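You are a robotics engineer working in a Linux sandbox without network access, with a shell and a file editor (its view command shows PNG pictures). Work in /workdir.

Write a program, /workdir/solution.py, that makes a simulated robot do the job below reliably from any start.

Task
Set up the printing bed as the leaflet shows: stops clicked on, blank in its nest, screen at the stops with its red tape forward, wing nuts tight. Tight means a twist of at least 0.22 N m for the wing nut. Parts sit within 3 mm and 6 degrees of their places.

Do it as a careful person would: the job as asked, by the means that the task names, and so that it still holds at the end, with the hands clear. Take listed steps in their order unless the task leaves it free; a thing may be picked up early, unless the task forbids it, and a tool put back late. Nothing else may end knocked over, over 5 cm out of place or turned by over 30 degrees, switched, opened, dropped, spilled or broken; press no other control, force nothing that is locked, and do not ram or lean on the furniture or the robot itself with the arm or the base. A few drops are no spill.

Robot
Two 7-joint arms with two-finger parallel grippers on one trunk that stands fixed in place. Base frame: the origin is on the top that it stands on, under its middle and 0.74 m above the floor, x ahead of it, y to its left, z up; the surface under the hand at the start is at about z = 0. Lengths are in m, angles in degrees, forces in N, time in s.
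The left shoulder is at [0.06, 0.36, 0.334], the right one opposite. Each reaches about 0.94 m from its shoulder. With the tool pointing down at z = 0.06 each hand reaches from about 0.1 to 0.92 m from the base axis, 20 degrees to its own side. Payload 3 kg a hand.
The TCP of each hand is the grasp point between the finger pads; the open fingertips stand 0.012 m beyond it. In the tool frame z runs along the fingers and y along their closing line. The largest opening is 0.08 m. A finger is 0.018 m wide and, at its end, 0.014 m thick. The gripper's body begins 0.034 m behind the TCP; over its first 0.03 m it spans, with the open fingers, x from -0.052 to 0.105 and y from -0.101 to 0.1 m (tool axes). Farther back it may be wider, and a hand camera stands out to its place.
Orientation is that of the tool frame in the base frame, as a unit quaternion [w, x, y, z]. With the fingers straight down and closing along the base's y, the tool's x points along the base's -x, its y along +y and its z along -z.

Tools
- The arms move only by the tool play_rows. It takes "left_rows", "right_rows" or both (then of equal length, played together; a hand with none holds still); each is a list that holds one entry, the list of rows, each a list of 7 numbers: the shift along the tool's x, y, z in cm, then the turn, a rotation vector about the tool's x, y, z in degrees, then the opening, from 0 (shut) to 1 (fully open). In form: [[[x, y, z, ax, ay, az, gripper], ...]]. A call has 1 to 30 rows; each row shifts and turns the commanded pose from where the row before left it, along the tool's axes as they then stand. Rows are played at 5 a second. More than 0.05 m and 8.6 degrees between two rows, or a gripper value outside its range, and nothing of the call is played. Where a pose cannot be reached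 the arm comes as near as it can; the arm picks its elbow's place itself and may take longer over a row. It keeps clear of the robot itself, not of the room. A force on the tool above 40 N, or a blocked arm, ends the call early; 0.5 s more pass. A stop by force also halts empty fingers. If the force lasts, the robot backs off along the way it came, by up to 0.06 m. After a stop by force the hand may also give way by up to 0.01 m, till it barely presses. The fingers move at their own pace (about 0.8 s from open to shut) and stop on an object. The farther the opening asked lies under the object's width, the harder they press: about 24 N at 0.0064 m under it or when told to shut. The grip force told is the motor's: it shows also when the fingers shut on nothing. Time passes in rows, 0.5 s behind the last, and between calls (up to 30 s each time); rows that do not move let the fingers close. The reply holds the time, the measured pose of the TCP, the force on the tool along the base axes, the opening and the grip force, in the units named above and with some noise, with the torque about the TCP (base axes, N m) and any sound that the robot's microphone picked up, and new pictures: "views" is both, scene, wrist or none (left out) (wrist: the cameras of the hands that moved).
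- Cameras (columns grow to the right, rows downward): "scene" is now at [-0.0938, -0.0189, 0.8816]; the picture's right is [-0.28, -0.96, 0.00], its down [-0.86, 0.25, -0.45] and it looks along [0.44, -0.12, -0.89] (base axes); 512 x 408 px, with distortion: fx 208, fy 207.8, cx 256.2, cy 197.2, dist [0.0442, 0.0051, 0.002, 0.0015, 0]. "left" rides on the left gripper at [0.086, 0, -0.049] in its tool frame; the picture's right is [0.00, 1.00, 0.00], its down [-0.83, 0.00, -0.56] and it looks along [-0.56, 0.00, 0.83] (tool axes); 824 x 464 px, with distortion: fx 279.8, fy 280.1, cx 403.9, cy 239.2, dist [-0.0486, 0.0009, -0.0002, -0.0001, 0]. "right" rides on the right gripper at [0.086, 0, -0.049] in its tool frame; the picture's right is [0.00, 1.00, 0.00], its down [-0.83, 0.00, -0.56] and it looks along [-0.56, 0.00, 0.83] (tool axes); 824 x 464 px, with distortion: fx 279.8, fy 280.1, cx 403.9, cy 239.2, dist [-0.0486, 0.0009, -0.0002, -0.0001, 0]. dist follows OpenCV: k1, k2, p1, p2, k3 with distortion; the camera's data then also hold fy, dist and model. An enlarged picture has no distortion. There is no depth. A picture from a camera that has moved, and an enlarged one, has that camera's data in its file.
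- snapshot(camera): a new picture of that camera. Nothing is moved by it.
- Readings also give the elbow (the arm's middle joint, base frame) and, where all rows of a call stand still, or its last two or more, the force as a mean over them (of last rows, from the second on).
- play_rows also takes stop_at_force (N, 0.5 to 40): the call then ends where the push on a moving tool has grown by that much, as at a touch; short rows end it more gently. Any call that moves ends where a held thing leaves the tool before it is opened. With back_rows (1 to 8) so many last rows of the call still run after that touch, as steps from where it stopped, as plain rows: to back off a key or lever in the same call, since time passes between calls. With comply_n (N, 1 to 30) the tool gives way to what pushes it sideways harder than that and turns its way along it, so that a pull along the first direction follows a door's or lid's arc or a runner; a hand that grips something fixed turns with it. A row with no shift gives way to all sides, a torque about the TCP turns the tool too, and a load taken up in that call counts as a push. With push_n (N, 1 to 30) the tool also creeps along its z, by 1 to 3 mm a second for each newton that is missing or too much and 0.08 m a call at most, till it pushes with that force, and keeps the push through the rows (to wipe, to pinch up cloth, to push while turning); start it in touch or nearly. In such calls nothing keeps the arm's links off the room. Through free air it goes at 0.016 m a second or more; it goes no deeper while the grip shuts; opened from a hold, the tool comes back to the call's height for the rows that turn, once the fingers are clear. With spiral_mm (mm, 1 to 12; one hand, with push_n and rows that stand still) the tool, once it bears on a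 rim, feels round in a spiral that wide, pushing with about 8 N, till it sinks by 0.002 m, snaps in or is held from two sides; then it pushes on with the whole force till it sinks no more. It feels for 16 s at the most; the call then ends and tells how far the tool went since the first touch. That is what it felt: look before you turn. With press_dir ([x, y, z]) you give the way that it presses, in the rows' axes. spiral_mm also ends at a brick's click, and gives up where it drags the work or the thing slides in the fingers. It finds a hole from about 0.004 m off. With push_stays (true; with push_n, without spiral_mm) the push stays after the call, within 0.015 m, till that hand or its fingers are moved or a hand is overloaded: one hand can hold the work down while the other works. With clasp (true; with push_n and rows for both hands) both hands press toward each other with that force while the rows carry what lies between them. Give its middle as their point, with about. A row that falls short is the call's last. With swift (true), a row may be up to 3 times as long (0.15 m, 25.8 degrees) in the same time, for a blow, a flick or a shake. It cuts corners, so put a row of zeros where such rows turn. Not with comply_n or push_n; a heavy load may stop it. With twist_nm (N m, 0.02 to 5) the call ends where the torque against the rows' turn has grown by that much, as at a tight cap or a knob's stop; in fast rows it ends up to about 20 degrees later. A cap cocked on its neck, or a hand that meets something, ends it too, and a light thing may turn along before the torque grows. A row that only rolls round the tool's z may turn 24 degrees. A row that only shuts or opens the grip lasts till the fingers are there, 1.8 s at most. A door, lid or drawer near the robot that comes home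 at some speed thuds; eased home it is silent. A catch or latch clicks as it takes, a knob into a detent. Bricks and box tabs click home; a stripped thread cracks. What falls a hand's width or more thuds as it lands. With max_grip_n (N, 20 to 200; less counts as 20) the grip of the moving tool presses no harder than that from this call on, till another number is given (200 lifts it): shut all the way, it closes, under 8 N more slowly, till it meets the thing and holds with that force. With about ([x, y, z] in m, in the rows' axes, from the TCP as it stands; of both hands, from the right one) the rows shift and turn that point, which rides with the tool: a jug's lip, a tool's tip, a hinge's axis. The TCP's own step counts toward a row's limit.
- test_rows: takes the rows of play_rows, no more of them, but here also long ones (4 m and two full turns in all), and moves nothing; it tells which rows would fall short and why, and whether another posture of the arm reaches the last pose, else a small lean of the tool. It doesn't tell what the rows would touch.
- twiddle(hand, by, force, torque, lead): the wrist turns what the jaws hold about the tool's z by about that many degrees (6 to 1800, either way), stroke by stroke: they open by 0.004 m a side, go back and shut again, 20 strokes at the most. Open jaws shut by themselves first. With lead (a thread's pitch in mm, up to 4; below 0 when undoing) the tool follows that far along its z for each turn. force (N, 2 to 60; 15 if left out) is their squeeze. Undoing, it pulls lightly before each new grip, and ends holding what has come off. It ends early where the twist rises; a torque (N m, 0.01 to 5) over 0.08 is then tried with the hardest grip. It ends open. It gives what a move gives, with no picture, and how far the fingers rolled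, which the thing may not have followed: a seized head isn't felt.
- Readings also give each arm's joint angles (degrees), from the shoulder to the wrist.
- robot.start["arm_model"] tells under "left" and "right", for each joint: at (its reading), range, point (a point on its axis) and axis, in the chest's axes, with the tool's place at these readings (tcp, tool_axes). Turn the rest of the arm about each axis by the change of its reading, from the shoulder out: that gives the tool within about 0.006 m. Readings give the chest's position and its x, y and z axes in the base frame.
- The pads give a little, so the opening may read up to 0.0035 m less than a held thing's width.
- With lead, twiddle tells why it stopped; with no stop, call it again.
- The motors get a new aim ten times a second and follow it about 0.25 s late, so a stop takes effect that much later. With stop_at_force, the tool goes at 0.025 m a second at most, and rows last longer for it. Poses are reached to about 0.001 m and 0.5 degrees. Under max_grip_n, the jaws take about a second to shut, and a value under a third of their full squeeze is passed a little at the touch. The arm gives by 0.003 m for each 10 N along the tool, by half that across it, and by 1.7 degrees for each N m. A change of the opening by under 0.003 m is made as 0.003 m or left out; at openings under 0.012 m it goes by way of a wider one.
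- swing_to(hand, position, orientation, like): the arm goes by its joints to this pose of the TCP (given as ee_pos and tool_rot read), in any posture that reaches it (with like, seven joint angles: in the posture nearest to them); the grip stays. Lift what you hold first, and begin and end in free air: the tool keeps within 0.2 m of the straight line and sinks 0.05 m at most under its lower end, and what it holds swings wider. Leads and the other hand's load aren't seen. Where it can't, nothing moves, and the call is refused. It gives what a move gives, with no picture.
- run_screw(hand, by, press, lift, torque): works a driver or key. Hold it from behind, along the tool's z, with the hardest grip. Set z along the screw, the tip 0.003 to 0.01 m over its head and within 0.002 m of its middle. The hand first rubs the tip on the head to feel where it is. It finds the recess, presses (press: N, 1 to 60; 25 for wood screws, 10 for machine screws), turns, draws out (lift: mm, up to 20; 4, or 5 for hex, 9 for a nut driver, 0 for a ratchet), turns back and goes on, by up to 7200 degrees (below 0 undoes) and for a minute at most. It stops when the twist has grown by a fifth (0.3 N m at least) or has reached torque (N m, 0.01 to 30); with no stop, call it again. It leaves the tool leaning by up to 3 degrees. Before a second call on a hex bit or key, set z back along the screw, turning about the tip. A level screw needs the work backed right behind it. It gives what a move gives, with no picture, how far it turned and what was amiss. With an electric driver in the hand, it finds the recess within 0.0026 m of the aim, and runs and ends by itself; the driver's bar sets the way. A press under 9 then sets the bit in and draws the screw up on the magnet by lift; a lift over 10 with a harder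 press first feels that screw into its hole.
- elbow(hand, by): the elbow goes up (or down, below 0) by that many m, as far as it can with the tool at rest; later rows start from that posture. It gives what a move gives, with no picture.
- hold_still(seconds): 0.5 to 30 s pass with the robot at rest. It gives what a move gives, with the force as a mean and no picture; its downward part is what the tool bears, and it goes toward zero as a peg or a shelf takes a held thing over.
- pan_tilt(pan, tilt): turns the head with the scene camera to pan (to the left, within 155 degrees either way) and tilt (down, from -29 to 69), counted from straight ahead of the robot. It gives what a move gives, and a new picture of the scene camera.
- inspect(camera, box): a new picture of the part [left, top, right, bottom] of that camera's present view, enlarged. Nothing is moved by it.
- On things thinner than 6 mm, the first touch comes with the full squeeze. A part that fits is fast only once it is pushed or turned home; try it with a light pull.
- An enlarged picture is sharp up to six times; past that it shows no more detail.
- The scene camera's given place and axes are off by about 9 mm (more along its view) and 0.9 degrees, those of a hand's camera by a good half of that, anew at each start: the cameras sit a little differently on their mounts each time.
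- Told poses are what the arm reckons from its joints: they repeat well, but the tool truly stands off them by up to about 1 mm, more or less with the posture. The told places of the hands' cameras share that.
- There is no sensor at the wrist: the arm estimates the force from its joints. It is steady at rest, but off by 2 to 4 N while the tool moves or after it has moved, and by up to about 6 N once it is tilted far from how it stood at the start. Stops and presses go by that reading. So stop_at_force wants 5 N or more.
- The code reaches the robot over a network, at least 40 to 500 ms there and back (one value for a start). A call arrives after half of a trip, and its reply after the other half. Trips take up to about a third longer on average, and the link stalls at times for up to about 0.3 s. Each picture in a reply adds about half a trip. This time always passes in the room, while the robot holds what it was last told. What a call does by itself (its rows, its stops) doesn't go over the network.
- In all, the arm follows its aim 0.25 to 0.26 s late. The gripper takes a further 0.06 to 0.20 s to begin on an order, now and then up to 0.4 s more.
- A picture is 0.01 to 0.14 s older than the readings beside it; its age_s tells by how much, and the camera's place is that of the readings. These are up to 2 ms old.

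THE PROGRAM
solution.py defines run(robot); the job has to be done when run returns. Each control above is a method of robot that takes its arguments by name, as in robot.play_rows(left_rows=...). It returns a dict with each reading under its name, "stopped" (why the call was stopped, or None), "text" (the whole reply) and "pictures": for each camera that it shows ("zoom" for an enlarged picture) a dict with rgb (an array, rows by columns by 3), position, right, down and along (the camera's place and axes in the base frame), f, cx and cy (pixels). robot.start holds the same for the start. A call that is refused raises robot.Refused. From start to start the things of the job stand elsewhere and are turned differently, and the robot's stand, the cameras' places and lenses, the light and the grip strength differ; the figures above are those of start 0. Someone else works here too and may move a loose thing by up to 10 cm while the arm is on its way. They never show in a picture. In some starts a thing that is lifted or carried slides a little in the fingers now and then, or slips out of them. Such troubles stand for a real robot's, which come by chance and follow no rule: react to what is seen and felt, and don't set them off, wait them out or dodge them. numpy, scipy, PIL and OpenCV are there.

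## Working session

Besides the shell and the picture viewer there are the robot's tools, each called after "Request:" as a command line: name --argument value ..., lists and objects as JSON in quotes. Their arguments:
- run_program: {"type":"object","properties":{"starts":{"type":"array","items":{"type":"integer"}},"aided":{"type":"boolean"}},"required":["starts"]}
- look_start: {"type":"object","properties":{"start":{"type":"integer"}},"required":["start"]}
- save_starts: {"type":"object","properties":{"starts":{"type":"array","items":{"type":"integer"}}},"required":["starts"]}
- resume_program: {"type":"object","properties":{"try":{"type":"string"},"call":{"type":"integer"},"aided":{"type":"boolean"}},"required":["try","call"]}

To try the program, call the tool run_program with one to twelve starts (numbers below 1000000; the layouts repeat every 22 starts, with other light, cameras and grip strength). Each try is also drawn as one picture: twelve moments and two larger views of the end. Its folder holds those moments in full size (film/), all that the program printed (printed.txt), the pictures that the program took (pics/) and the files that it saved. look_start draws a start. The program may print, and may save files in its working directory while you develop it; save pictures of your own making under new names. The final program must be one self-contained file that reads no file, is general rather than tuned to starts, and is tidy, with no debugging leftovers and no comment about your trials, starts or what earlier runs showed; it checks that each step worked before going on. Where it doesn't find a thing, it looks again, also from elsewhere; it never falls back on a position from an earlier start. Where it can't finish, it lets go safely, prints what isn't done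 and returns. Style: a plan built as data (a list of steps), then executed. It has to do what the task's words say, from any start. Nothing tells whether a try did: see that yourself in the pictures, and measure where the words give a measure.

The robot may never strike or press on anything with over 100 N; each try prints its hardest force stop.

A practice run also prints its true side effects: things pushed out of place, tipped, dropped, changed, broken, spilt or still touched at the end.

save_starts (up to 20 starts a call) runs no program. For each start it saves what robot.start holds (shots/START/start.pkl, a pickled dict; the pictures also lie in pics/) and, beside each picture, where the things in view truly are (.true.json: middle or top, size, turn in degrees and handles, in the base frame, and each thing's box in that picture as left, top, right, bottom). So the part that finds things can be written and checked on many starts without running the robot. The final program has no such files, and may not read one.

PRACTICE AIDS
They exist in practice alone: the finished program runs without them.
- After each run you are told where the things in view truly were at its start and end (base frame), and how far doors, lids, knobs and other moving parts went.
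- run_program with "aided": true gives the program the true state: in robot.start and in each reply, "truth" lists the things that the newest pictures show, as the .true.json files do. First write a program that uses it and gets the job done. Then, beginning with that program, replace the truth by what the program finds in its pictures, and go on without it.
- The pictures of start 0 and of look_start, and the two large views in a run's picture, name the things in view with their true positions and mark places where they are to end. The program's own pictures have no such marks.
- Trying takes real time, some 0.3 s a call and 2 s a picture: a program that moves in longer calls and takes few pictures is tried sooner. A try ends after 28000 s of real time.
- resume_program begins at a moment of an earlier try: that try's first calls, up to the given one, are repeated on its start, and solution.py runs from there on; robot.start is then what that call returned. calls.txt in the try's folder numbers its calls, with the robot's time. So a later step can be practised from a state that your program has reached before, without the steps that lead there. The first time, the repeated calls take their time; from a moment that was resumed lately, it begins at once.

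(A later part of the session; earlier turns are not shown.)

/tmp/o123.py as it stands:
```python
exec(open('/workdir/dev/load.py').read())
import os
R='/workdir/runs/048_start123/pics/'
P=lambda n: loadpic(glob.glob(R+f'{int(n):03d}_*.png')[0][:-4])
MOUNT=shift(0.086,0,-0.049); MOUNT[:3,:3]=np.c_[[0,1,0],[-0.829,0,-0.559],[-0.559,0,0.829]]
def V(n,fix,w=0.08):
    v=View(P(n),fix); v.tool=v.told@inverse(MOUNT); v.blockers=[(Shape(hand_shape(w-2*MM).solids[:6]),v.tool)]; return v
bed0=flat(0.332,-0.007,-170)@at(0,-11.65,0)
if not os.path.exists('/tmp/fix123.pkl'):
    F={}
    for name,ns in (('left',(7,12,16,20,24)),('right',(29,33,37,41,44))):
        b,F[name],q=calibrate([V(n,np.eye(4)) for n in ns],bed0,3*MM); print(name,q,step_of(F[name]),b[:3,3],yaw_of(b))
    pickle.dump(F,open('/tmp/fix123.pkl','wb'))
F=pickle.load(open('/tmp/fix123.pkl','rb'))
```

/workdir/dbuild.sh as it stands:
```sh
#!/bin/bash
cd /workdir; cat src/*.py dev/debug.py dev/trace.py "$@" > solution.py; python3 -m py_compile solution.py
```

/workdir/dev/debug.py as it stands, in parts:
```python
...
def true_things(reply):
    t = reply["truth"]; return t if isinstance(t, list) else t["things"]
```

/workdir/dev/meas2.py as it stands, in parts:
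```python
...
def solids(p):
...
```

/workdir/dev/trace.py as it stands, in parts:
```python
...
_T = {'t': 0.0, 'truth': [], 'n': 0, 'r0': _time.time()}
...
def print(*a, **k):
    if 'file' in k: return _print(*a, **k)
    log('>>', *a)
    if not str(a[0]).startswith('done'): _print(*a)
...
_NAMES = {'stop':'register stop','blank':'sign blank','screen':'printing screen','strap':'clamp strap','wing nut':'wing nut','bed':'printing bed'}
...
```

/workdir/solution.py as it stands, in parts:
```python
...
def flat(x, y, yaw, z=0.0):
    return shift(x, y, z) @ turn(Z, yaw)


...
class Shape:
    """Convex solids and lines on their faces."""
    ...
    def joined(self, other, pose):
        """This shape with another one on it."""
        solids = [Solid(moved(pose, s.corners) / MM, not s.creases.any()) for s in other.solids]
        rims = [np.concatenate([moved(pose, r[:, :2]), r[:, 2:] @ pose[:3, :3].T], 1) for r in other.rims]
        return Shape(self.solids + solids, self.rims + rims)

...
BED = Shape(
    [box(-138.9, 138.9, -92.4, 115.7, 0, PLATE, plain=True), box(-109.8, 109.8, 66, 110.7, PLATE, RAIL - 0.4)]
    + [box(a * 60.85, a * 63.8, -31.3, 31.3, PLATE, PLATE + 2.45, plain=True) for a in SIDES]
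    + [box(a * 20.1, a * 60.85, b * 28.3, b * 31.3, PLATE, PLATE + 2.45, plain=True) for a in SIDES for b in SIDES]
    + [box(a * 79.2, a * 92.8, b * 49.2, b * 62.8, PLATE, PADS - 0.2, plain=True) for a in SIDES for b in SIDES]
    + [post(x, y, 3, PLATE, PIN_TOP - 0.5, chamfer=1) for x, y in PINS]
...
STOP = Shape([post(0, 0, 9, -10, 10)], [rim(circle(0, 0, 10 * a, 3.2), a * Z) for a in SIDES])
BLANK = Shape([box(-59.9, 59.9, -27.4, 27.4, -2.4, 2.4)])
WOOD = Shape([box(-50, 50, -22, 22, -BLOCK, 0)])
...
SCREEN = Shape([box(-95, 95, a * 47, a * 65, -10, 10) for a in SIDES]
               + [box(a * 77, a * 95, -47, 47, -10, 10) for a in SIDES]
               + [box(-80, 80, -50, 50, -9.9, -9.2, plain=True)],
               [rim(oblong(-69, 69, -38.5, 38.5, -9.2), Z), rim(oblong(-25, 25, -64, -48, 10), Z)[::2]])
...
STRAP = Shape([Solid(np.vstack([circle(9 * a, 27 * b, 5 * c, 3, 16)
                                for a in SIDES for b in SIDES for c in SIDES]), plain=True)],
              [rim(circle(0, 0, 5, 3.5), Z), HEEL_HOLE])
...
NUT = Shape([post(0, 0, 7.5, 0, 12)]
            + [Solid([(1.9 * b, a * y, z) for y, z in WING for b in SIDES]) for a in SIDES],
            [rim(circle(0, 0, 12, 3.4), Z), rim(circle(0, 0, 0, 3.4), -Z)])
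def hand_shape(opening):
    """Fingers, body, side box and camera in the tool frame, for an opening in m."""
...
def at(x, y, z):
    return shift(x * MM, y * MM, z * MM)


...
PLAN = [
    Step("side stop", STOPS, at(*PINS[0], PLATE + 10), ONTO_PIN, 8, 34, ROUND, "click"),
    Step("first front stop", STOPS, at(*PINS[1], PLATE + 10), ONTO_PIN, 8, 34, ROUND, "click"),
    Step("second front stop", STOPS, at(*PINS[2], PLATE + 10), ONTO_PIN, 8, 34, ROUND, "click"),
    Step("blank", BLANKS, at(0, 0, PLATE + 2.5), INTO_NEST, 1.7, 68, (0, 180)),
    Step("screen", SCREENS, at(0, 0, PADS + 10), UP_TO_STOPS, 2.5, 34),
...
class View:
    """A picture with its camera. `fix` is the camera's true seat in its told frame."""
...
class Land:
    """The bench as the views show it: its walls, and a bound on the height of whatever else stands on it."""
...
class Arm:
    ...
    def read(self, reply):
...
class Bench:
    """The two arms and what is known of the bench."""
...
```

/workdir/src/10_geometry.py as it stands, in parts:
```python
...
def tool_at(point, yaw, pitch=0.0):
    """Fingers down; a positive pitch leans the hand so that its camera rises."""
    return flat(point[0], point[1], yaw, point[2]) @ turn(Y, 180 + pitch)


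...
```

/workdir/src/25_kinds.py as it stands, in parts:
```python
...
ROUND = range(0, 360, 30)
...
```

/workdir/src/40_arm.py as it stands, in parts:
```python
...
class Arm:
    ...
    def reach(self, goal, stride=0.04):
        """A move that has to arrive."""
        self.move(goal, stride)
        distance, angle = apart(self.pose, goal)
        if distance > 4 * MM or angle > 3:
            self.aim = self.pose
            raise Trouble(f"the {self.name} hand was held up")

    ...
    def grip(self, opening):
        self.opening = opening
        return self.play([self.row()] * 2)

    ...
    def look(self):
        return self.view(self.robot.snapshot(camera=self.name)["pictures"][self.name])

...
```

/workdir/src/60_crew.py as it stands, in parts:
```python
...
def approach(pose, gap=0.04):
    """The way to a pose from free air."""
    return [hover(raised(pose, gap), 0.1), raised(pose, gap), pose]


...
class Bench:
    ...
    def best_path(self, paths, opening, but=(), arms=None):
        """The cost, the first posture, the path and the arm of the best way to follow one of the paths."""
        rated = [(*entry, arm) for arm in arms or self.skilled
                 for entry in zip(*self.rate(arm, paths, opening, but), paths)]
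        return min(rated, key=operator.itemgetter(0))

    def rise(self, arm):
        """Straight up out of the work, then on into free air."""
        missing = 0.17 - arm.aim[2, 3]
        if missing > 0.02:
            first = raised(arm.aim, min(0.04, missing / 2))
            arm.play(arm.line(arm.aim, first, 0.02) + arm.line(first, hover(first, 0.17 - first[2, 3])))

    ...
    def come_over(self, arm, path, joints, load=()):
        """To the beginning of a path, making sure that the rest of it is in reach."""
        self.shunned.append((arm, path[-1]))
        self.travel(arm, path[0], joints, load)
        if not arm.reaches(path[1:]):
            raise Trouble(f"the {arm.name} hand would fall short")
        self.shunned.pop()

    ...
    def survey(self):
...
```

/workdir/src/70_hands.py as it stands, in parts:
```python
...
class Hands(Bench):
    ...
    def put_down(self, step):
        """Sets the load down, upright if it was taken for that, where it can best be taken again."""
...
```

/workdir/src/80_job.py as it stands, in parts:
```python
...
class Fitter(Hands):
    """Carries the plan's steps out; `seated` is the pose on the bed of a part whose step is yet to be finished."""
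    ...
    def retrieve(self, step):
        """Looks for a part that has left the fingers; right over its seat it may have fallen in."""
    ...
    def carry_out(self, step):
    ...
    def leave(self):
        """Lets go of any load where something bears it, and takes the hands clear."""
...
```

```bash
cd /workdir && cat > /tmp/mk123.py <<'E'
exec(open('/tmp/o123.py').read())
import base64
data=[]
for n,h in ((49,'left'),(62,'left'),(67,'right')):
    p=P(n); rgb=p.pop('rgb'); v=V(n,F[h])
    data.append((p,cv2.imencode('.png',rgb)[1].tobytes(),F[h].tolist(),v.tool.tolist()))
blob=base64.b64encode(pickle.dumps(data)).decode()
open('/workdir/dev/skip123.py','w').write(f'''

import base64 as _b64
_OLD = _pickle.loads(_b64.b64decode("{blob}"))
_DONE = PLAN[:8]; del PLAN[:8]
_sv = Bench.survey
def _survey(b):
    for s in _DONE:
        b.mounted.append((s.kind, s.seat)); b.built = b.built.joined(s.kind.shape, s.seat)
    _sv(b)
    b.overviews = []
    for p, png, fix, tool in _OLD:
        v = View(dict(p, rgb=cv2.imdecode(np.frombuffer(png, np.uint8), 1)), np.array(fix)); v.tool = np.array(tool)
        v.blockers = [(Shape(hand_shape(0.078).solids[:6]), v.tool)]; b.overviews.append(v)
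    b.met = [(BED, flat(0.332, -0.007, -170) @ at(0, -11.65, 0)), (BLANK, flat(0.193, 0.215, -69, 0.015)), (SCREEN, flat(0.481, -0.33, 95, 0.01)),
             (STRAP, flat(0.401, 0.302, 26, 0.005)), (STRAP, flat(0.346, 0.209, -174, 0.005)), (STOP, flat(0.435, 0.171, 0, 0.01)),
             (STOP, flat(0.481, 0.251, 0, 0.01)), (STOP, flat(0.255, 0.369, 0, 0.01)), (NUT, flat(0.21, -0.219, 120)), (NUT, flat(0.221, -0.292, 5))]
    b.land = Land(b.overviews, b.met); b.loose = []; b.hunches = []
    b.fixed.append((WOOD, flat(0.193, 0.215, -69, 0.012)))
Bench.survey = _survey
''')
E
python3 /tmp/mk123.py && ./dbuild.sh dev/skip123.py dev/resume.py && ls -la solution.py && sed -n 1,12p runs/049_start123/printed.txt
```

```text
-rw-r--r-- 1 agent agent 2326075 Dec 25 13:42 solution.py
first front stop: the stop is not where it was
first wing nut: the wing nut lies otherwise than it seemed
END real 1487
```

Request:
resume_program --try "048_start123" --call 607 --aided true

```text
start 123: the program ran to its end; ended at 1000 s after 105 calls; force stops 0; side effects: none; picture: runs/050_start123/film.png
truly, at the start (base frame, m): printing bed middle [0.332, -0.007, 0.037], turned -170.0 degrees; sign blank middle [0.193, 0.215, 0.015], turned -69.0 degrees; printing screen middle [0.481, -0.33, 0.01], turned 95.0 degrees; clamp strap middle [0.401, 0.302, 0.005], turned 26.0 degrees; clamp strap middle [0.346, 0.209, 0.005], turned -174.0 degrees; register stop middle [0.435, 0.171, 0.01], turned -62.0 degrees; register stop middle [0.481, 0.251, 0.01], turned 167.0 degrees; register stop middle [0.255, 0.369, 0.01], turned 149.0 degrees; wing nut middle [0.21, -0.219, 0.008], turned 30.0 degrees; wing nut middle [0.221, -0.292, 0.008], turned 95.0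 degrees; printing leaflet middle [0.644, 0.046, 0.133], turned -82.0 degrees; reflective tape roll middle [0.7, -0.38, 0.013], turned -180.0 degrees; reflective tape roll middle [0.62, -0.45, 0.013], turned -180.0 degrees
truly, at the end (base frame, m): printing bed middle [0.332, -0.008, 0.037], turned -170.0 degrees; printing screen middle [0.329, 0.003, 0.038], turned -170.0 degrees; clamp strap middle [0.284, -0.083, 0.053], turned -170.0 degrees; clamp strap middle [0.402, -0.062, 0.053], turned -170.0 degrees; register stop middle [0.433, 0.023, 0.031], turned -51.0 degrees; register stop middle [0.258, 0.067, 0.031], turned -133.0 degrees; register stop middle [0.254, 0.37, 0.01], turned 152.0 degrees; wing nut middle [0.55, -0.314, 0.011], turned -64.0 degrees; wing nut middle [0.403, -0.062, 0.068], turned -157.0 degrees
stopping: neither camera shows the bed well
not done: second wing nut
END real 1117
```

```bash
cd /workdir && grep -v "swing\|route" runs/050_start123/trace.txt | cut -c1-220 | head -30; head -5 runs/050_start123/calls.txt; tail -3 runs/050_start123/calls.txt
```

```text
[ 760.6 #2] bed (325.8,20.0,0.0 y-170.9)
[ 791.4 #18]  calibrate 5 0.27 [326.11  20.97   0.07] [   0.03   -0.01 -170.18]
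[ 791.4 #18] camera left False [0. 0. 0.] [0. 0. 0.] (325.8,20.0,0.0 y-170.9)
[ 830.5 #34]  calibrate 5 0.35 [329.45   4.5    0.27] [   0.04   -0.14 -169.22]
[ 830.5 #34] camera right False [0. 0. 0.] [0. 0. 0.] (325.8,20.0,0.0 y-170.9)
[ 839.6 #36] bed (326.3,20.9,0.0 y-170.5)
[ 870.5 #52]  calibrate 5 0.27 [326.07  21.41   0.01] [   0.01   -0.05 -170.21]
[ 870.5 #52] camera left False [0. 0. 0.] [0. 0. 0.] (326.3,20.9,0.0 y-170.5)
[ 909.0 #68]  calibrate 5 0.36 [329.36   4.55   0.25] [   0.12   -0.12 -169.17]
[ 909.0 #68] camera right False [0. 0. 0.] [0. 0. 0.] (326.3,20.9,0.0 y-170.5)
[ 918.5 #70] bed (326.7,20.4,0.0 y-170.6)
[ 950.3 #86]  calibrate 5 0.27 [326.25  20.7   -0.02] [   0.02    0.   -170.33]
[ 950.3 #86] camera left False [0. 0. 0.] [0. 0. 0.] (326.7,20.4,0.0 y-170.6)
[ 991.0 #102]  calibrate 5 0.35 [329.54   4.48   0.23] [  -0.01   -0.14 -169.36]
[ 991.0 #102] camera right False [0. 0. 0.] [0. 0. 0.] (326.7,20.4,0.0 y-170.6)
[ 991.0 #102] >> stopping: neither camera shows the bed well
[ 991.0 #102] >> not done: second wing nut
[1000.1 #103] >> END real 1117
1 2.3 s swing_to
2 4.8 s swing_to
3 5.0 s snapshot
4 9.9 s swing_to
5 11.1 s hold_still
710 991.0 s hold_still
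711 991.2 s snapshot
712 1000.1 s swing_to
```

View /workdir/runs/050_start123/film.png

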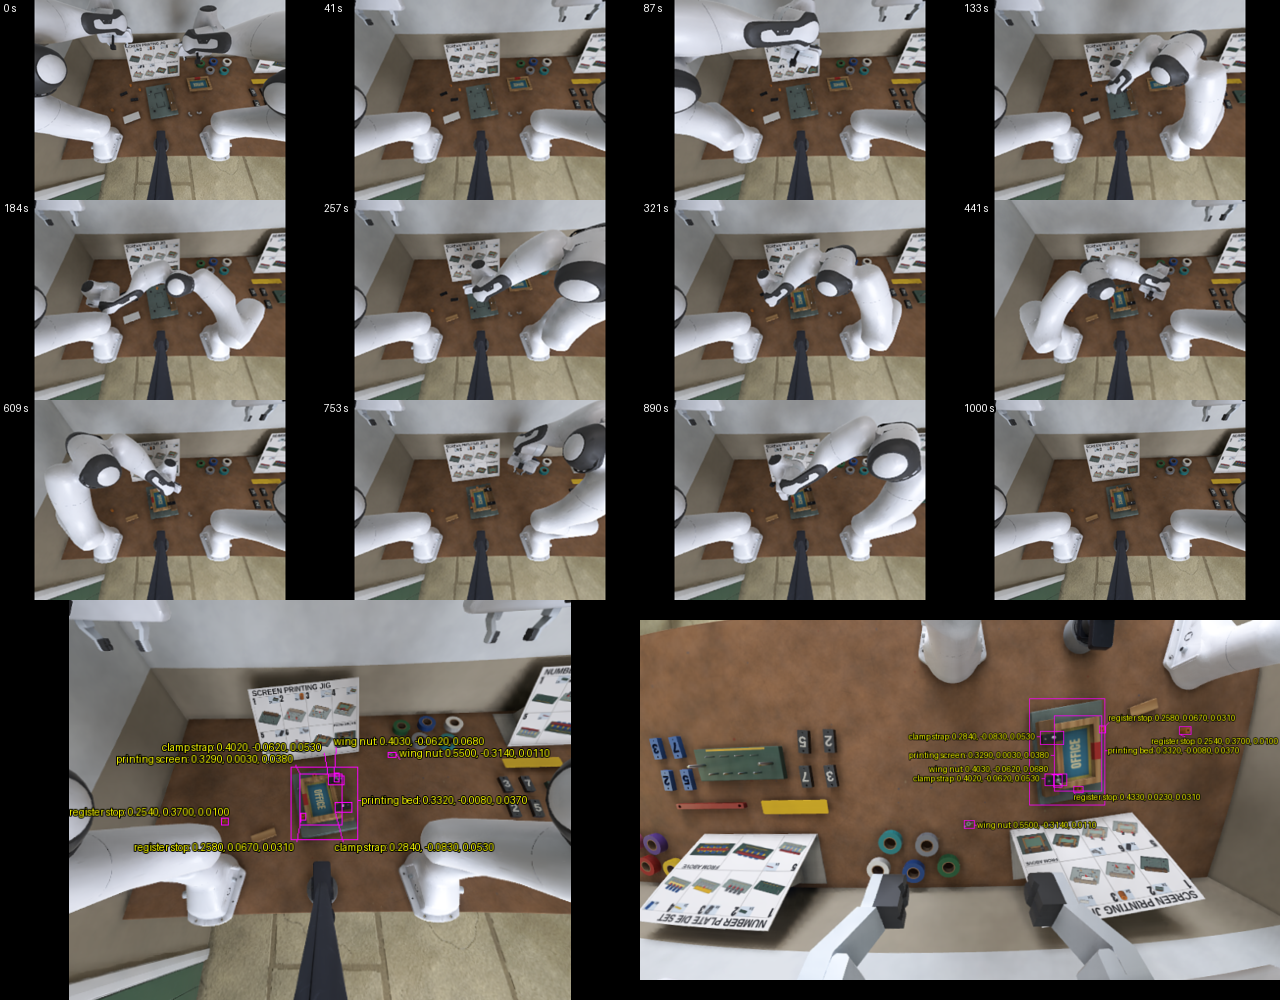

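```bash
cd /workdir && sed -n 1,40p dev/t_drop.py; grep -n "def tool_at" -A8 src/10_geometry.py; cat > dev/t_foot.py <<'E'


# ---- dev only: parts are let go over the leaflet's foot
class _Next(Exception): pass
_left = [0]; _leaf = []
def _place(b, step):
    load = b.load; arm = load.arm
    if not _left[0]:
        b.put_down(step); raise _Next()
    _left[0] -= 1
    c, yaw = np.array(_leaf[0]['centre']), np.radians(_leaf[0]['yaw'])
    along, normal = np.array([np.cos(yaw), np.sin(yaw), 0]), np.array([-np.sin(yaw), np.cos(yaw), 0])
    if normal[0] < 0: normal = -normal
    foot = c * [1, 1, 0] - normal * _leaf[0]['size'][1] / 2
    rng = np.random.default_rng(_T['n'])
    for _ in range(6):
        p = foot + along * rng.uniform(-0.19, 0.19) - normal * 0.004 + Z * rng.uniform(0.034, 0.045)
        paths = [approach(tool_at(p, y, pitch)) for y in ROUND for pitch in (-25, 0, 25, 45)]
        cost, joints, path, _a = b.best_path(paths, load.grasp.gape, arms=[arm])
        if np.isfinite(cost): break
    else:
        print('TEST no way to the foot'); b.put_down(step); raise _Next()
    b.come_over(arm, path, joints, load.corners)
    arm.reach(path[1], 0.03); arm.reach(path[2], 0.02)
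    arm.grip(load.grasp.gape); b.rise(arm); arm.look()
    T = [t for t in _T['truth'] if t['name'] == _NAMES[load.kind.name]]
    print('TEST let go', load.kind.name, 'mm before the foot', [round(float((foot - t['centre']) @ normal) * 1000) for t in T])
    b.detours = b.misses = 0
    b.retrieve(step)
Fitter.place = _place
def _run(robot):
    f = Fitter(robot)
    _leaf.extend(t for t in true_things(robot.start) if t['name'] == 'printing leaflet')
    f.survey()
    _leaf.extend(t for t in _T['truth'] if t['name'] == 'printing leaflet')
    for k, n in ((7, 2), (0, 1)):
        _left[0] = n
        try: f.carry_out(PLAN[k])
        except _Next: print('TEST recovered', PLAN[k].name)
        except GiveUp as e: print('TEST FAILED', e)
    f.leave()
E
./dbuild.sh dev/t_foot.py
```

```text
__name__='x'
exec(open('/workdir/dev/t_land.py').read())
from scipy.optimize import linprog
Ss=surveys(); rng=np.random.default_rng(int(sys.argv[3]) if len(sys.argv)>3 else 0)
k=int(sys.argv[1]); step=PLAN[k]; kind=step.kind
def height(built,pts):
    h=np.zeros(len(pts))
    for s in built.solids:
        lo,hi=s.corners.min(0),s.corners.max(0)
        m=((pts[:,:2]>=lo[:2]-5e-4)&(pts[:,:2]<=hi[:2]+5e-4)).all(1); h[m]=np.maximum(h[m],hi[2])
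    return h
def rest(built,x,y,yaw):
    c=kind.shape.corners; lo,hi=c.min(0),c.max(0)
    g=ground((lo[0],hi[0]+1e-4,lo[1],hi[1]+1e-4),2*MM,0).reshape(-1,3); F=flat(x,y,yaw)
    h=height(built,moved(F,g))
    r=linprog([1,0,0],A_ub=-np.c_[np.ones(len(g)),g[:,:2]],b_ub=-h,bounds=[(None,None)]*3); a,bx,by=r.x
    n=np.array([-bx,-by,1]); n/=np.linalg.norm(n); ax=np.cross(Z,n); s=np.linalg.norm(ax)
    return flat(x,y,yaw,a)@(turn(ax/s,np.degrees(np.arcsin(s))) if s>1e-6 else np.eye(4))
bad=0;N=0
for n in rng.permutation(list(Ss))[:int(sys.argv[2])]:
    b=Fitter(Fake(n)); b.skilled=b.arms
    arms,things,land,T=world(n,Ss[n]); b.land=land; b.bed=[t for t in things if t.kind is BEDS][0].frame
    for s in PLAN[:k]: b.built=b.built.joined(s.kind.shape,s.seat)
    H=b.handicaps(step)
    for _ in range(6):
        while True:
            x,y=step.seat[:2,3]+rng.normal(0,[0.07,0.05]); fr=rest(b.built,x,y,rng.choice([0,180])+rng.normal(0,30))
            if angle_between(fr[:3,2],Z)<27 and fr[2,3]>0.005: break
        t=Thing(kind,kind.lies[0],b.bed@fr); b.loose=[t]; N+=1
        for gs in (Thing.grasps,Thing.snatches):
            t0=time.time(); ways=sorted(b.ways([(t,g) for g in gs(t)],H,but=[t]),key=lambda w:w.cost)
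            if ways: break
        bad+=not ways
        print(n,(fr[:3,3]*1000).round(),round(yaw_of(fr)),'lean',round(angle_between(fr[:3,2],Z)),gs.__name__,len(ways),round(time.time()-t0,1),[(w.arm.name[0],w.grasp.use,round(w.cost,1),(w.grasp.tool[:2,3]*1000).round().tolist(),w.grasp.pitch,round(w.grasp.gape*1000)) for w in ways[:1]])
print('bad',bad,'of',N)
76:def tool_at(point, yaw, pitch=0.0):
77-    """Fingers down; a positive pitch leans the hand so that its camera rises."""
78-    return flat(point[0], point[1], yaw, point[2]) @ turn(Y, 180 + pitch)
79-
80-
81-def raised(pose, height):
82-    return shift(z=height) @ pose
83-
84-
```

Request:
run_program --starts '[13,2,5,8,17,20]' --aided true

```text
start 13: the program ran to its end; ended at 249 s after 170 calls; force stops 0; side effects: none; picture: runs/051_start13/film.png
truly, at the start (base frame, m): printing bed middle [0.332, -0.007, 0.037], turned -170.0 degrees; sign blank middle [0.193, 0.215, 0.015], turned -69.0 degrees; printing screen middle [0.481, -0.33, 0.01], turned 95.0 degrees; clamp strap middle [0.401, 0.302, 0.005], turned 26.0 degrees; clamp strap middle [0.346, 0.209, 0.005], turned -174.0 degrees; register stop middle [0.435, 0.171, 0.01], turned -62.0 degrees; register stop middle [0.481, 0.251, 0.01], turned 167.0 degrees; register stop middle [0.255, 0.369, 0.01], turned 149.0 degrees; wing nut middle [0.21, -0.219, 0.008], turned 30.0 degrees; wing nut middle [0.221, -0.292, 0.008], turned 95.0 degrees; printing leaflet middle [0.644, 0.046, 0.133], turned -82.0 degrees; reflective tape roll middle [0.7, -0.38, 0.013], turned -180.0 degrees; reflective tape roll middle [0.62, -0.45, 0.013], turned -180.0 degrees; reflective tape roll middle [0.72, -0.5, 0.013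], turned -180.0 degrees
truly, at the end (base frame, m): printing bed middle [0.332, -0.007, 0.037], turned -170.0 degrees; sign blank middle [0.193, 0.215, 0.015], turned -69.0 degrees; printing screen middle [0.481, -0.33, 0.01], turned 95.0 degrees; clamp strap middle [0.401, 0.302, 0.005], turned 26.0 degrees; clamp strap middle [0.346, 0.209, 0.005], turned -174.0 degrees; register stop middle [0.519, 0.173, 0.009], turned -15.0 degrees; register stop middle [0.481, 0.251, 0.01], turned 167.0 degrees; register stop middle [0.29, 0.145, 0.01], turned 59.0 degrees; wing nut middle [0.21, -0.219, 0.008], turned 30.0 degrees; wing nut middle [0.31, -0.276, 0.011], turned -30.0 degrees
first wing nut: the wing nut lies otherwise than it seemed
TEST no way to the foot
TEST recovered first wing nut
TEST let go stop mm before the foot [10, 36, 244]
TEST recovered side stop
END real 365

start 2: the program ran to its end; ended at 3405 s after 1878 calls; force stops 1, the hardest at 40 N; side effects: none; picture: runs/051_start2/film.png
truly, at the start (base frame, m): printing bed middle [0.334, -0.082, 0.037], turned 10.0 degrees; sign blank middle [0.257, 0.128, 0.015], turned -115.0 degrees; printing screen middle [0.394, -0.406, 0.01], turned 83.0 degrees; clamp strap middle [0.44, 0.137, 0.005], turned 17.0 degrees; clamp strap middle [0.526, 0.092, 0.005], turned -33.0 degrees; register stop middle [0.364, 0.082, 0.01], turned -88.0 degrees; register stop middle [0.373, 0.125, 0.01], turned -72.0 degrees; register stop middle [0.5, 0.262, 0.01], turned 144.0 degrees; wing nut middle [0.258, -0.298, 0.008], turned 109.0 degrees; wing nut middle [0.183, -0.356, 0.008], turned -7.0 degrees; printing leaflet middle [0.679, -0.08, 0.133], turned -90.0 degrees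; reflective tape roll middle [0.62, -0.5, 0.013], turned -180.0 degrees; reflective tape roll middle [0.7, -0.43, 0.013], turned -180.0 degrees
truly, at the end (base frame, m): printing bed middle [0.334, -0.082, 0.037], turned 10.0 degrees; sign blank middle [0.257, 0.128, 0.015], turned -115.0 degrees; printing screen middle [0.394, -0.406, 0.01], turned 83.0 degrees; clamp strap middle [0.44, 0.137, 0.005], turned 17.0 degrees; clamp strap middle [0.526, 0.092, 0.005], turned -33.0 degrees; register stop middle [0.47, 0.265, 0.01], turned -58.0 degrees; register stop middle [0.373, 0.125, 0.01], turned -72.0 degrees; register stop middle [0.53, -0.218, 0.008], turned 22.0 degrees; wing nut middle [0.572, -0.164, 0.013], turned 7.0 degrees; wing nut middle [0.449, -0.491, 0.027], turned 21.0 degrees
TEST let go wing nut mm before the foot [7, 400]
first wing nut: the wing nut lies otherwise than it seemed
first wing nut: the right hand has lost its hold
first wing nut: the wing nut lies otherwise than it seemed
first wing nut: the wing nut is not where it was
first wing nut: the wing nut is not where it was
first wing nut: the wing nut is not where it was
first wing nut: the fingers did not close on the wing nut as they should
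first wing nut: the fingers met something on the way to the wing nut
first wing nut: the fingers did not close on the wing nut as they should
first wing nut: the wing nut lies otherwise than it seemed
first wing nut: the wing nut lies otherwise than it seemed
first wing nut: the wing nut is not where it was
first wing nut: the wing nut lies otherwise than it seemed
first wing nut: the wing nut lies otherwise than it seemed
first wing nut: the wing nut is not where it was
first wing nut: the fingers did not close on the wing nut as they should
first wing nut: the wing nut lies otherwise than it seemed
first wing nut: the wing nut is not where it was
first wing nut: the fingers did not close on the wing nut as they should
first wing nut: the wing nut is not where it was
first wing nut: the fingers did not close on the wing nut as they should
first wing nut: the wing nut is not where it was
first wing nut: the fingers met something on the way to the wing nut
first wing nut: the wing nut lies otherwise than it seemed
first wing nut: the wing nut is not where it was
first wing nut: the wing nut lies otherwise than it seemed
first wing nut: the wing nut is not where it was
first wing nut: the wing nut lies otherwise than it seemed
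first wing nut: the wing nut is not where it was
first wing nut: the wing nut is not where it was
first wing nut: the wing nut is not where it was
first wing nut: the wing nut is not where it was
first wing nut: the wing nut is not where it was
first wing nut: the wing nut is not where it was
first wing nut: the wing nut lies otherwise than it seemed
first wing nut: the wing nut is not where it was
first wing nut: the wing nut is not where it was
TEST FAILED too many setbacks with the first wing nut
TEST let go stop mm before the foot [219, 210, 52]
TEST recovered side stop
END real 6369

start 5: the program ran to its end; ended at 685 s after 438 calls; force stops 0; side effects: none; picture: runs/051_start5/film.png
truly, at the start (base frame, m): printing bed middle [0.325, 0.493, 0.037], turned 166.0 degrees; sign blank middle [0.303, 0.774, 0.015], turned -101.0 degrees; printing screen middle [0.444, 0.101, 0.01], turned -106.0 degrees; clamp strap middle [0.42, 0.775, 0.005], turned 80.0 degrees; clamp strap middle [0.52, 0.742, 0.005], turned 53.0 degrees; register stop middle [0.439, 0.663, 0.01], turned -50.0 degrees; register stop middle [0.418, 0.706, 0.01], turned -108.0 degrees; register stop middle [0.339, 0.868, 0.01], turned 111.0 degrees; wing nut middle [0.28, 0.323, 0.008], turned 92.0 degrees; wing nut middle [0.316, 0.212, 0.008], turned 132.0 degrees; reflective tape roll middle [0.62, 0.05, 0.013], turned 180.0 degrees; reflective tape roll middle [0.7, 0.12, 0.013], turned 180.0 degrees; reflective tape roll middle [0.61, -0.07, 0.013], turned 180.0 degrees; printing leaflet middle [0.679, 0.47, 0.133], turned -90.0 degrees; reflective tape roll middle [0.72, 0.0, 0.013], turned 180.0 degrees; reflective tape roll middle [0.71, -0.12,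 0.013], turned 180.0 degrees
truly, at the end (base frame, m): printing bed middle [0.325, 0.493, 0.037], turned 166.0 degrees; sign blank middle [0.303, 0.774, 0.015], turned -101.0 degrees; printing screen middle [0.444, 0.101, 0.01], turned -106.0 degrees; clamp strap middle [0.42, 0.775, 0.005], turned 80.0 degrees; clamp strap middle [0.52, 0.742, 0.005], turned 53.0 degrees; register stop middle [0.432, 0.669, 0.01], turned -34.0 degrees; register stop middle [0.29, -0.015, 0.01], turned 15.0 degrees; register stop middle [0.58, 0.387, 0.021], turned 82.0 degrees; wing nut middle [0.563, 0.386, 0.007], turned 132.0 degrees; wing nut middle [0.211, 0.795, 0.011], turned 150.0 degrees
first wing nut: the wing nut is not where it was
TEST let go wing nut mm before the foot [302, 16]
first wing nut: the left hand has lost its hold
first wing nut: the wing nut is not where it was
TEST let go wing nut mm before the foot [20, 16]
TEST recovered first wing nut
TEST let go stop mm before the foot [151, 164, 3]
side stop: the stop sits badly in the fingers
TEST recovered side stop
END real 999

start 8: the program ran to its end; ended at 3965 s after 1967 calls; force stops 0; side effects: none; picture: runs/051_start8/film.png
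truly, at the start (base frame, m): printing bed middle [0.308, -0.117, 0.037], turned -169.0 degrees; sign blank middle [0.268, 0.155, 0.015], turned -113.0 degrees; printing screen middle [0.457, -0.447, 0.01], turned -63.0 degrees; clamp strap middle [0.492, 0.072, 0.005], turned 107.0 degrees; clamp strap middle [0.152, 0.061, 0.005], turned -85.0 degrees; register stop middle [0.497, -0.064, 0.01], turned -177.0 degrees; register stop middle [0.347, 0.068, 0.01], turned 115.0 degrees; register stop middle [0.478, 0.123, 0.01], turned 31.0 degrees; wing nut middle [0.285, -0.307, 0.008], turned -163.0 degrees; wing nut middle [0.41, -0.297, 0.008], turned -88.0 degrees; printing leaflet middle [0.679, -0.13, 0.133], turned -90.0 degrees; reflective tape roll middle [0.62, -0.55, 0.013], turned 180.0 degrees; reflective tape roll middle [0.7, -0.48, 0.013], turned 180.0 degrees; reflective tape roll middle [0.61, -0.67, 0.013], turned 180.0 degrees; reflective tape roll middle [0.72, -0.6, 0.013], turned 180.0 degrees
truly, at the end (base frame, m): printing bed middle [0.327, -0.113, 0.037], turned -166.0 degrees; sign blank middle [0.265, 0.152, 0.015], turned -113.0 degrees; printing screen middle [0.457, -0.447, 0.01], turned -63.0 degrees; clamp strap middle [0.492, 0.072, 0.005], turned 107.0 degrees; clamp strap middle [0.152, 0.061, 0.005], turned -85.0 degrees; register stop middle [0.546, -0.276, 0.008], turned 174.0 degrees; register stop middle [0.347, 0.068, 0.01], turned 115.0 degrees; register stop middle [0.44, 0.183, 0.01], turned 60.0 degrees; wing nut middle [0.409, 0.053, 0.011], turned 90.0 degrees; wing nut middle [0.571, -0.222, 0.012], turned 177.0 degrees
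first wing nut: the wing nut lies otherwise than it seemed
TEST let go wing nut mm before the foot [12, 173]
first wing nut: the wing nut is not where it was
first wing nut: the wing nut lies otherwise than it seemed
first wing nut: the wing nut is not where it was
first wing nut: the wing nut lies otherwise than it seemed
first wing nut: the wing nut lies otherwise than it seemed
first wing nut: the wing nut is not where it was
first wing nut: the wing nut is not where it was
first wing nut: the wing nut is not where it was
first wing nut: the wing nut is not where it was
first wing nut: the wing nut is not where it was
first wing nut: the wing nut is not where it was
first wing nut: the wing nut is not where it was
first wing nut: the wing nut is not where it was
first wing nut: the wing nut lies otherwise than it seemed
first wing nut: the wing nut is not where it was
first wing nut: the wing nut is not where it was
first wing nut: the wing nut is caught on the bed
first wing nut: the wing nut lies otherwise than it seemed
first wing nut: the fingers did not close on the wing nut as they should
first wing nut: the wing nut is not where it was
first wing nut: the wing nut is not where it was
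TEST let go wing nut mm before the foot [12, 12]
first wing nut: the wing nut is not where it was
first wing nut: the wing nut is not where it was
first wing nut: the wing nut is not where it was
first wing nut: the wing nut is not where it was
TEST recovered first wing nut
TEST let go stop mm before the foot [36, 236, 105]
TEST recovered side stop
END real 6953

start 17: the program ran to its end; ended at 6074 s after 2999 calls; force stops 0; side effects: none; picture: runs/051_start17/film.png
truly, at the start (base frame, m): printing bed middle [0.343, -0.088, 0.037], turned 17.0 degrees; sign blank middle [0.245, 0.184, 0.015], turned -98.0 degrees; printing screen middle [0.417, -0.354, 0.01], turned 14.0 degrees; clamp strap middle [0.127, 0.146, 0.005], turned -34.0 degrees; clamp strap middle [0.47, 0.22, 0.005], turned -54.0 degrees; register stop middle [0.252, 0.081, 0.01], turned 53.0 degrees; register stop middle [0.486, 0.155, 0.01], turned 67.0 degrees; register stop middle [0.407, 0.17, 0.01], turned 152.0 degrees; wing nut middle [0.127, -0.175, 0.008], turned -89.0 degrees; wing nut middle [0.255, -0.324, 0.008], turned 142.0 degrees; printing leaflet middle [0.676, -0.066, 0.133], turned -89.0 degrees; reflective tape roll middle [0.62, -0.5, 0.013], turned -180.0 degrees; reflective tape roll middle [0.7, -0.43, 0.013], turned -180.0 degrees
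truly, at the end (base frame, m): printing bed middle [0.34, -0.088, 0.037], turned 17.0 degrees; sign blank middle [0.245, 0.184, 0.015], turned -98.0 degrees; printing screen middle [0.417, -0.354, 0.01], turned 14.0 degrees; clamp strap middle [0.127, 0.146, 0.005], turned -34.0 degrees; clamp strap middle [0.47, 0.22, 0.005], turned -54.0 degrees; register stop middle [0.252, 0.081, 0.01], turned 53.0 degrees; register stop middle [0.57, -0.18, 0.008], turned -72.0 degrees; register stop middle [0.43, 0.131, 0.01], turned 152.0 degrees; wing nut middle [0.568, 0.084, 0.012], turned 177.0 degrees; wing nut middle [0.576, -0.196, 0.012], turned 175.0 degrees
TEST let go wing nut mm before the foot [454, 6]
TEST let go wing nut mm before the foot [10, 6]
first wing nut: the wing nut is not where it was
first wing nut: the wing nut is not where it was
first wing nut: the wing nut is not where it was
first wing nut: the wing nut is not where it was
first wing nut: the fingers did not close on the wing nut as they should
first wing nut: the wing nut lies otherwise than it seemed
first wing nut: the wing nut is not where it was
first wing nut: the wing nut lies otherwise than it seemed
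first wing nut: the wing nut lies otherwise than it seemed
first wing nut: the fingers did not close on the wing nut as they should
first wing nut: the wing nut lies otherwise than it seemed
first wing nut: the wing nut lies otherwise than it seemed
first wing nut: the fingers did not close on the wing nut as they should
first wing nut: the wing nut lies otherwise than it seemed
first wing nut: the wing nut lies otherwise than it seemed
first wing nut: the wing nut is not where it was
first wing nut: the wing nut is not where it was
first wing nut: the wing nut is not where it was
first wing nut: the fingers met something on the way to the wing nut
first wing nut: the wing nut is not where it was
first wing nut: the wing nut is not where it was
first wing nut: the fingers met something on the way to the wing nut
first wing nut: the wing nut is not where it was
first wing nut: the wing nut is not where it was
first wing nut: the wing nut is not where it was
first wing nut: the wing nut is not where it was
first wing nut: the wing nut is not where it was
first wing nut: the wing nut is not where it was
first wing nut: the wing nut is not where it was
first wing nut: the wing nut is not where it was
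first wing nut: the wing nut is not where it was
first wing nut: the wing nut is not where it was
first wing nut: the wing nut is not where it was
first wing nut: the wing nut lies otherwise than it seemed
first wing nut: the wing nut is not where it was
TEST FAILED too many setbacks with the first wing nut
TEST let go stop mm before the foot [325, 11, 168]
TEST recovered side stop
END real 10020

start 20: the program ran to its end; ended at 1910 s after 1080 calls; force stops 3, the hardest at 40 N; side effects: none; picture: runs/051_start20/film.png
truly, at the start (base frame, m): printing bed middle [0.39, -0.137, 0.037], turned 167.0 degrees; sign blank middle [0.261, 0.079, 0.015], turned -73.0 degrees; printing screen middle [0.494, -0.503, 0.01], turned -90.0 degrees; clamp strap middle [0.419, 0.151, 0.005], turned 19.0 degrees; clamp strap middle [0.562, 0.166, 0.005], turned -129.0 degrees; register stop middle [0.532, 0.025, 0.01], turned -92.0 degrees; register stop middle [0.421, 0.032, 0.01], turned 85.0 degrees; register stop middle [0.376, 0.082, 0.01], turned -165.0 degrees; wing nut middle [0.18, -0.212, 0.008], turned 42.0 degrees; wing nut middle [0.381, -0.464, 0.008], turned 108.0 degrees; reflective tape roll middle [0.62, -0.55, 0.013], turned -180.0 degrees; printing leaflet middle [0.672, -0.164, 0.133], turned -90.0 degrees; reflective tape roll middle [0.61, -0.67, 0.013], turned -180.0 degrees; reflective tape roll middle [0.7, -0.48, 0.013], turned -180.0 degrees; reflective tape roll middle [0.72, -0.6, 0.013], turned -180.0 degrees; reflective tape roll middle [0.71, -0.72, 0.013], turned 180.0 degrees
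truly, at the end (base frame, m): printing bed middle [0.39, -0.137, 0.037], turned 167.0 degrees; sign blank middle [0.261, 0.079, 0.015], turned -73.0 degrees; printing screen middle [0.494, -0.503, 0.01], turned -90.0 degrees; clamp strap middle [0.419, 0.151, 0.005], turned 19.0 degrees; clamp strap middle [0.562, 0.166, 0.005], turned -129.0 degrees; register stop middle [0.532, 0.025, 0.01], turned -92.0 degrees; register stop middle [0.421, 0.032, 0.01], turned 85.0 degrees; register stop middle [0.339, 0.054, 0.01], turned 109.0 degrees; wing nut middle [0.542, 0.303, 0.011], turned -90.0 degrees; wing nut middle [0.574, -0.257, 0.011], turned -153.0 degrees
TEST let go wing nut mm before the foot [396, 6]
first wing nut: the wing nut lies otherwise than it seemed
TEST let go wing nut mm before the foot [7, 6]
first wing nut: the left hand would fall short
first wing nut: the wing nut is not where it was
first wing nut: the wing nut is not where it was
first wing nut: the wing nut is not where it was
first wing nut: the wing nut is not where it was
first wing nut: the wing nut is not where it was
first wing nut: the wing nut is not where it was
first wing nut: the wing nut is not where it was
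first wing nut: the wing nut lies otherwise than it seemed
TEST recovered first wing nut
side stop: the right hand was held up
TEST recovered side stop
END real 3616
```

```bash
cd /workdir && cp final_048.py solution.py && for s in 2 20; do echo == $s; grep -n -B6 -A2 "stopped.*40\|stopped.*force" runs/051_start$s/trace.txt | grep -v "recognise" | cut -c1-230 | head -50; done
```

```text
== 2
453-[ 874.3 #549]  swing right True (256.9,-87.9,184.9 y-80.9 p-51) [-60  60  93 152 149 -18 -41] off plan 5.0
456-[ 875.3 #552]   located wing nut/3(245.3,-52.5,29.0 y9.5) q0.44 lean6 [('ng nut', [576, -167, 16], 0, 58), ('ng nut', [449, -491, 27], 21, 90)]
458-[ 886.2 #554]   located wing nut/3(245.4,-51.7,29.1 y11.0) q0.47 lean11 [('ng nut', [576, -167, 16], 0, 58), ('ng nut', [449, -491, 27], 21, 90)]
459:[ 892.1 #556]   stopped play_rows stopped in row 3 (right hand): the force on the tool passed its limit at 40 N (the readings are from after the stop); the commande
460-[ 892.1 #556] TROUBLE the fingers met something on the way to the wing nut [('ng bed', [334, -82, 37], 10, 0), (' blank', [257, 128, 15], -115, 0), ('screen', [394, -406, 10], 83, 0), (' strap', [440, 137, 5], 17, 0), (' strap
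461-[ 892.1 #556] >> first wing nut: the fingers met something on the way to the wing nut
--
1020-[2101.1 #1168]  swing left True (249.9,-77.5,185.3 y-80.9 p-35) [ 55  20  15 113 -11  82  -5] off plan 1.0
1022-[2102.1 #1171]   located wing nut/3(246.7,-51.6,28.8 y9.1) q0.47 [('ng nut', [576, -167, 16], 0, 58), ('ng nut', [449, -491, 27], 21, 90)]
1025-[2108.5 #1173]   located wing nut/3(246.6,-49.4,28.8 y8.8) q0.40 [('ng nut', [576, -167, 16], 0, 58), ('ng nut', [449, -491, 27], 21, 90)]
1026:[2123.4 #1175]   stopped play_rows stopped in row 2 (left hand): the force on the tool changed by as much as was asked; the commanded pose now lies on the row's line
1027-[2123.4 #1175] TROUBLE the fingers met something on the way to the wing nut [('ng bed', [334, -82, 37], 10, 0), (' blank', [257, 128, 15], -115, 0), ('screen', [394, -406, 10], 83, 0), (' strap', [440, 137, 5], 17, 0), (' str
1028-[2123.4 #1175] >> first wing nut: the fingers met something on the way to the wing nut
== 20
51-[  90.8 #58]  ways 0.0 wing nut/1(181.4,-210.8,-0.0 y-46.3) q0.53 85 {'rshunt': np.float64(25.4), 'lshunt': np.float64(12.8)}
52-[  90.8 #58] TAKE right wing nut/1(381.3,-461.5,0.0 y18.2) q0.51 shunt tool (381.9,-461.3,15.4 y18.2 p-15)
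53-[  96.0 #59]  swing right True (390.2,-458.6,155.4 y18.2 p-15) [-32 -10  19 157  -7  45 -26] off plan 1.0
55-[  97.3 #62]   located wing nut/1(380.8,-463.9,0.0 y17.6) q0.59 [('ng nut', [180, -212, 8], 42, 90), ('ng nut', [381, -464, 8], 108, 90)]
56-[ 100.6 #64]   located wing nut/1(380.4,-464.2,0.0 y18.5) q0.66 [('ng nut', [180, -212, 8], 42, 90), ('ng nut', [381, -464, 8], 108, 90)]
57:[ 104.8 #67]   stopped play_rows stopped in row 5 (right hand): the force on the tool passed its limit at 40 N (the readings are from after the stop); the commande
58-[ 107.1 #69]   shut 35.2 (381.0,-464.1,14.6 y18.9 p-15) F [ 0.8  0.2 -0.1]
59-[ 109.0 #71]   held q0.67 w35.2 [ 0.34 -0.4  -0.54] [ 0.03 -0.29  0.23] tilt -0.3
--
208-[ 421.1 #306]  swing right True (380.0,-360.0,600.0 y-0.0 p-20) [ -2 -23   1 100   0 123  -1] off plan 1.0
209-[ 422.9 #307]  swing left True (350.0,154.4,380.0 y-20.0 p-22) [ -1 -25  29 131  13  93   2] off plan 0.0
211-[ 427.0 #311]  swing left True (380.0,360.0,600.0 y-0.0 p-20) [ -3 -23   2 100   1 123  -1] off plan 0.0
212-[ 427.0 #311]  route via [ -8   7   1 100  23  93  49]
213-[ 429.1 #312]  swing right True (597.9,-348.6,400.0 y-60.0 p-30) [-8  7  0 99 23 93 49] off plan 1.0
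214:[ 430.7 #313]   stopped swing_to stopped (right hand): the force on the tool passed its limit at 40 N (the readings are from after the stop); the commanded pose is
215-[ 430.7 #313] TROUBLE the right arm was stopped on its way [('ng bed', [390, -137, 37], 167, 0), (' blank', [261, 79, 15], -73, 0), ('screen', [494, -503, 10], -90, 0), (' strap', [419, 151, 5], 19, 0), (' strap', [562, 166, 5
216-[ 432.9 #314]  swing right True (380.0,-360.0,600.0 y-0.0 p-20) [ -4 -23   2 100   1 123  -1] off plan 1.0
--
888-[1850.5 #1052]   located stop/0(375.9,81.8,0.0 y-0.0) q0.91 [('r stop', [532, 25, 10], -92, 0), ('r stop', [421, 32, 10], 85, 0), ('r stop', [376, 82, 10], -165, 0)]
889-[1854.6 #1055]   shut 16.7 (375.3,81.4,19.1 y120.1 p-0) F [-0.1 -0.7 -0.4]
890-[1856.2 #1057]   held q0.84 w16.7 [ 0.14  0.42 -0.48] [-0.27 -0.48  0.03] tilt -0.5
891-[1856.2 #1057]  route via [-32  -8  25 118  30  75  73]
892-[1861.5 #1058]  swing right True (571.5,-331.7,400.0 y-90.0 p-25) [-29  -8  23 118  29  74  74] off plan 3.0
893-[1863.1 #1059]  swing right True (571.5,-331.7,180.0 y-90.0 p-25) [-26  10  23 133  31  44  64] off plan 2.0
894:[1864.6 #1061]   stopped play_rows stopped in row 4 (right hand): the force on the tool passed its limit at 40 N (the readings are from after the stop); the commande
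895-[1864.6 #1061] TROUBLE the right hand was held up [('ng bed', [390, -137, 37], 167, 0), (' blank', [261, 79, 15], -73, 0), ('screen', [494, -503, 10], -90, 0), (' strap', [419, 151, 5], 19, 0), (' strap', [562, 166, 5], -129, 
896-[1864.6 #1061] >> side stop: the right hand was held up
```

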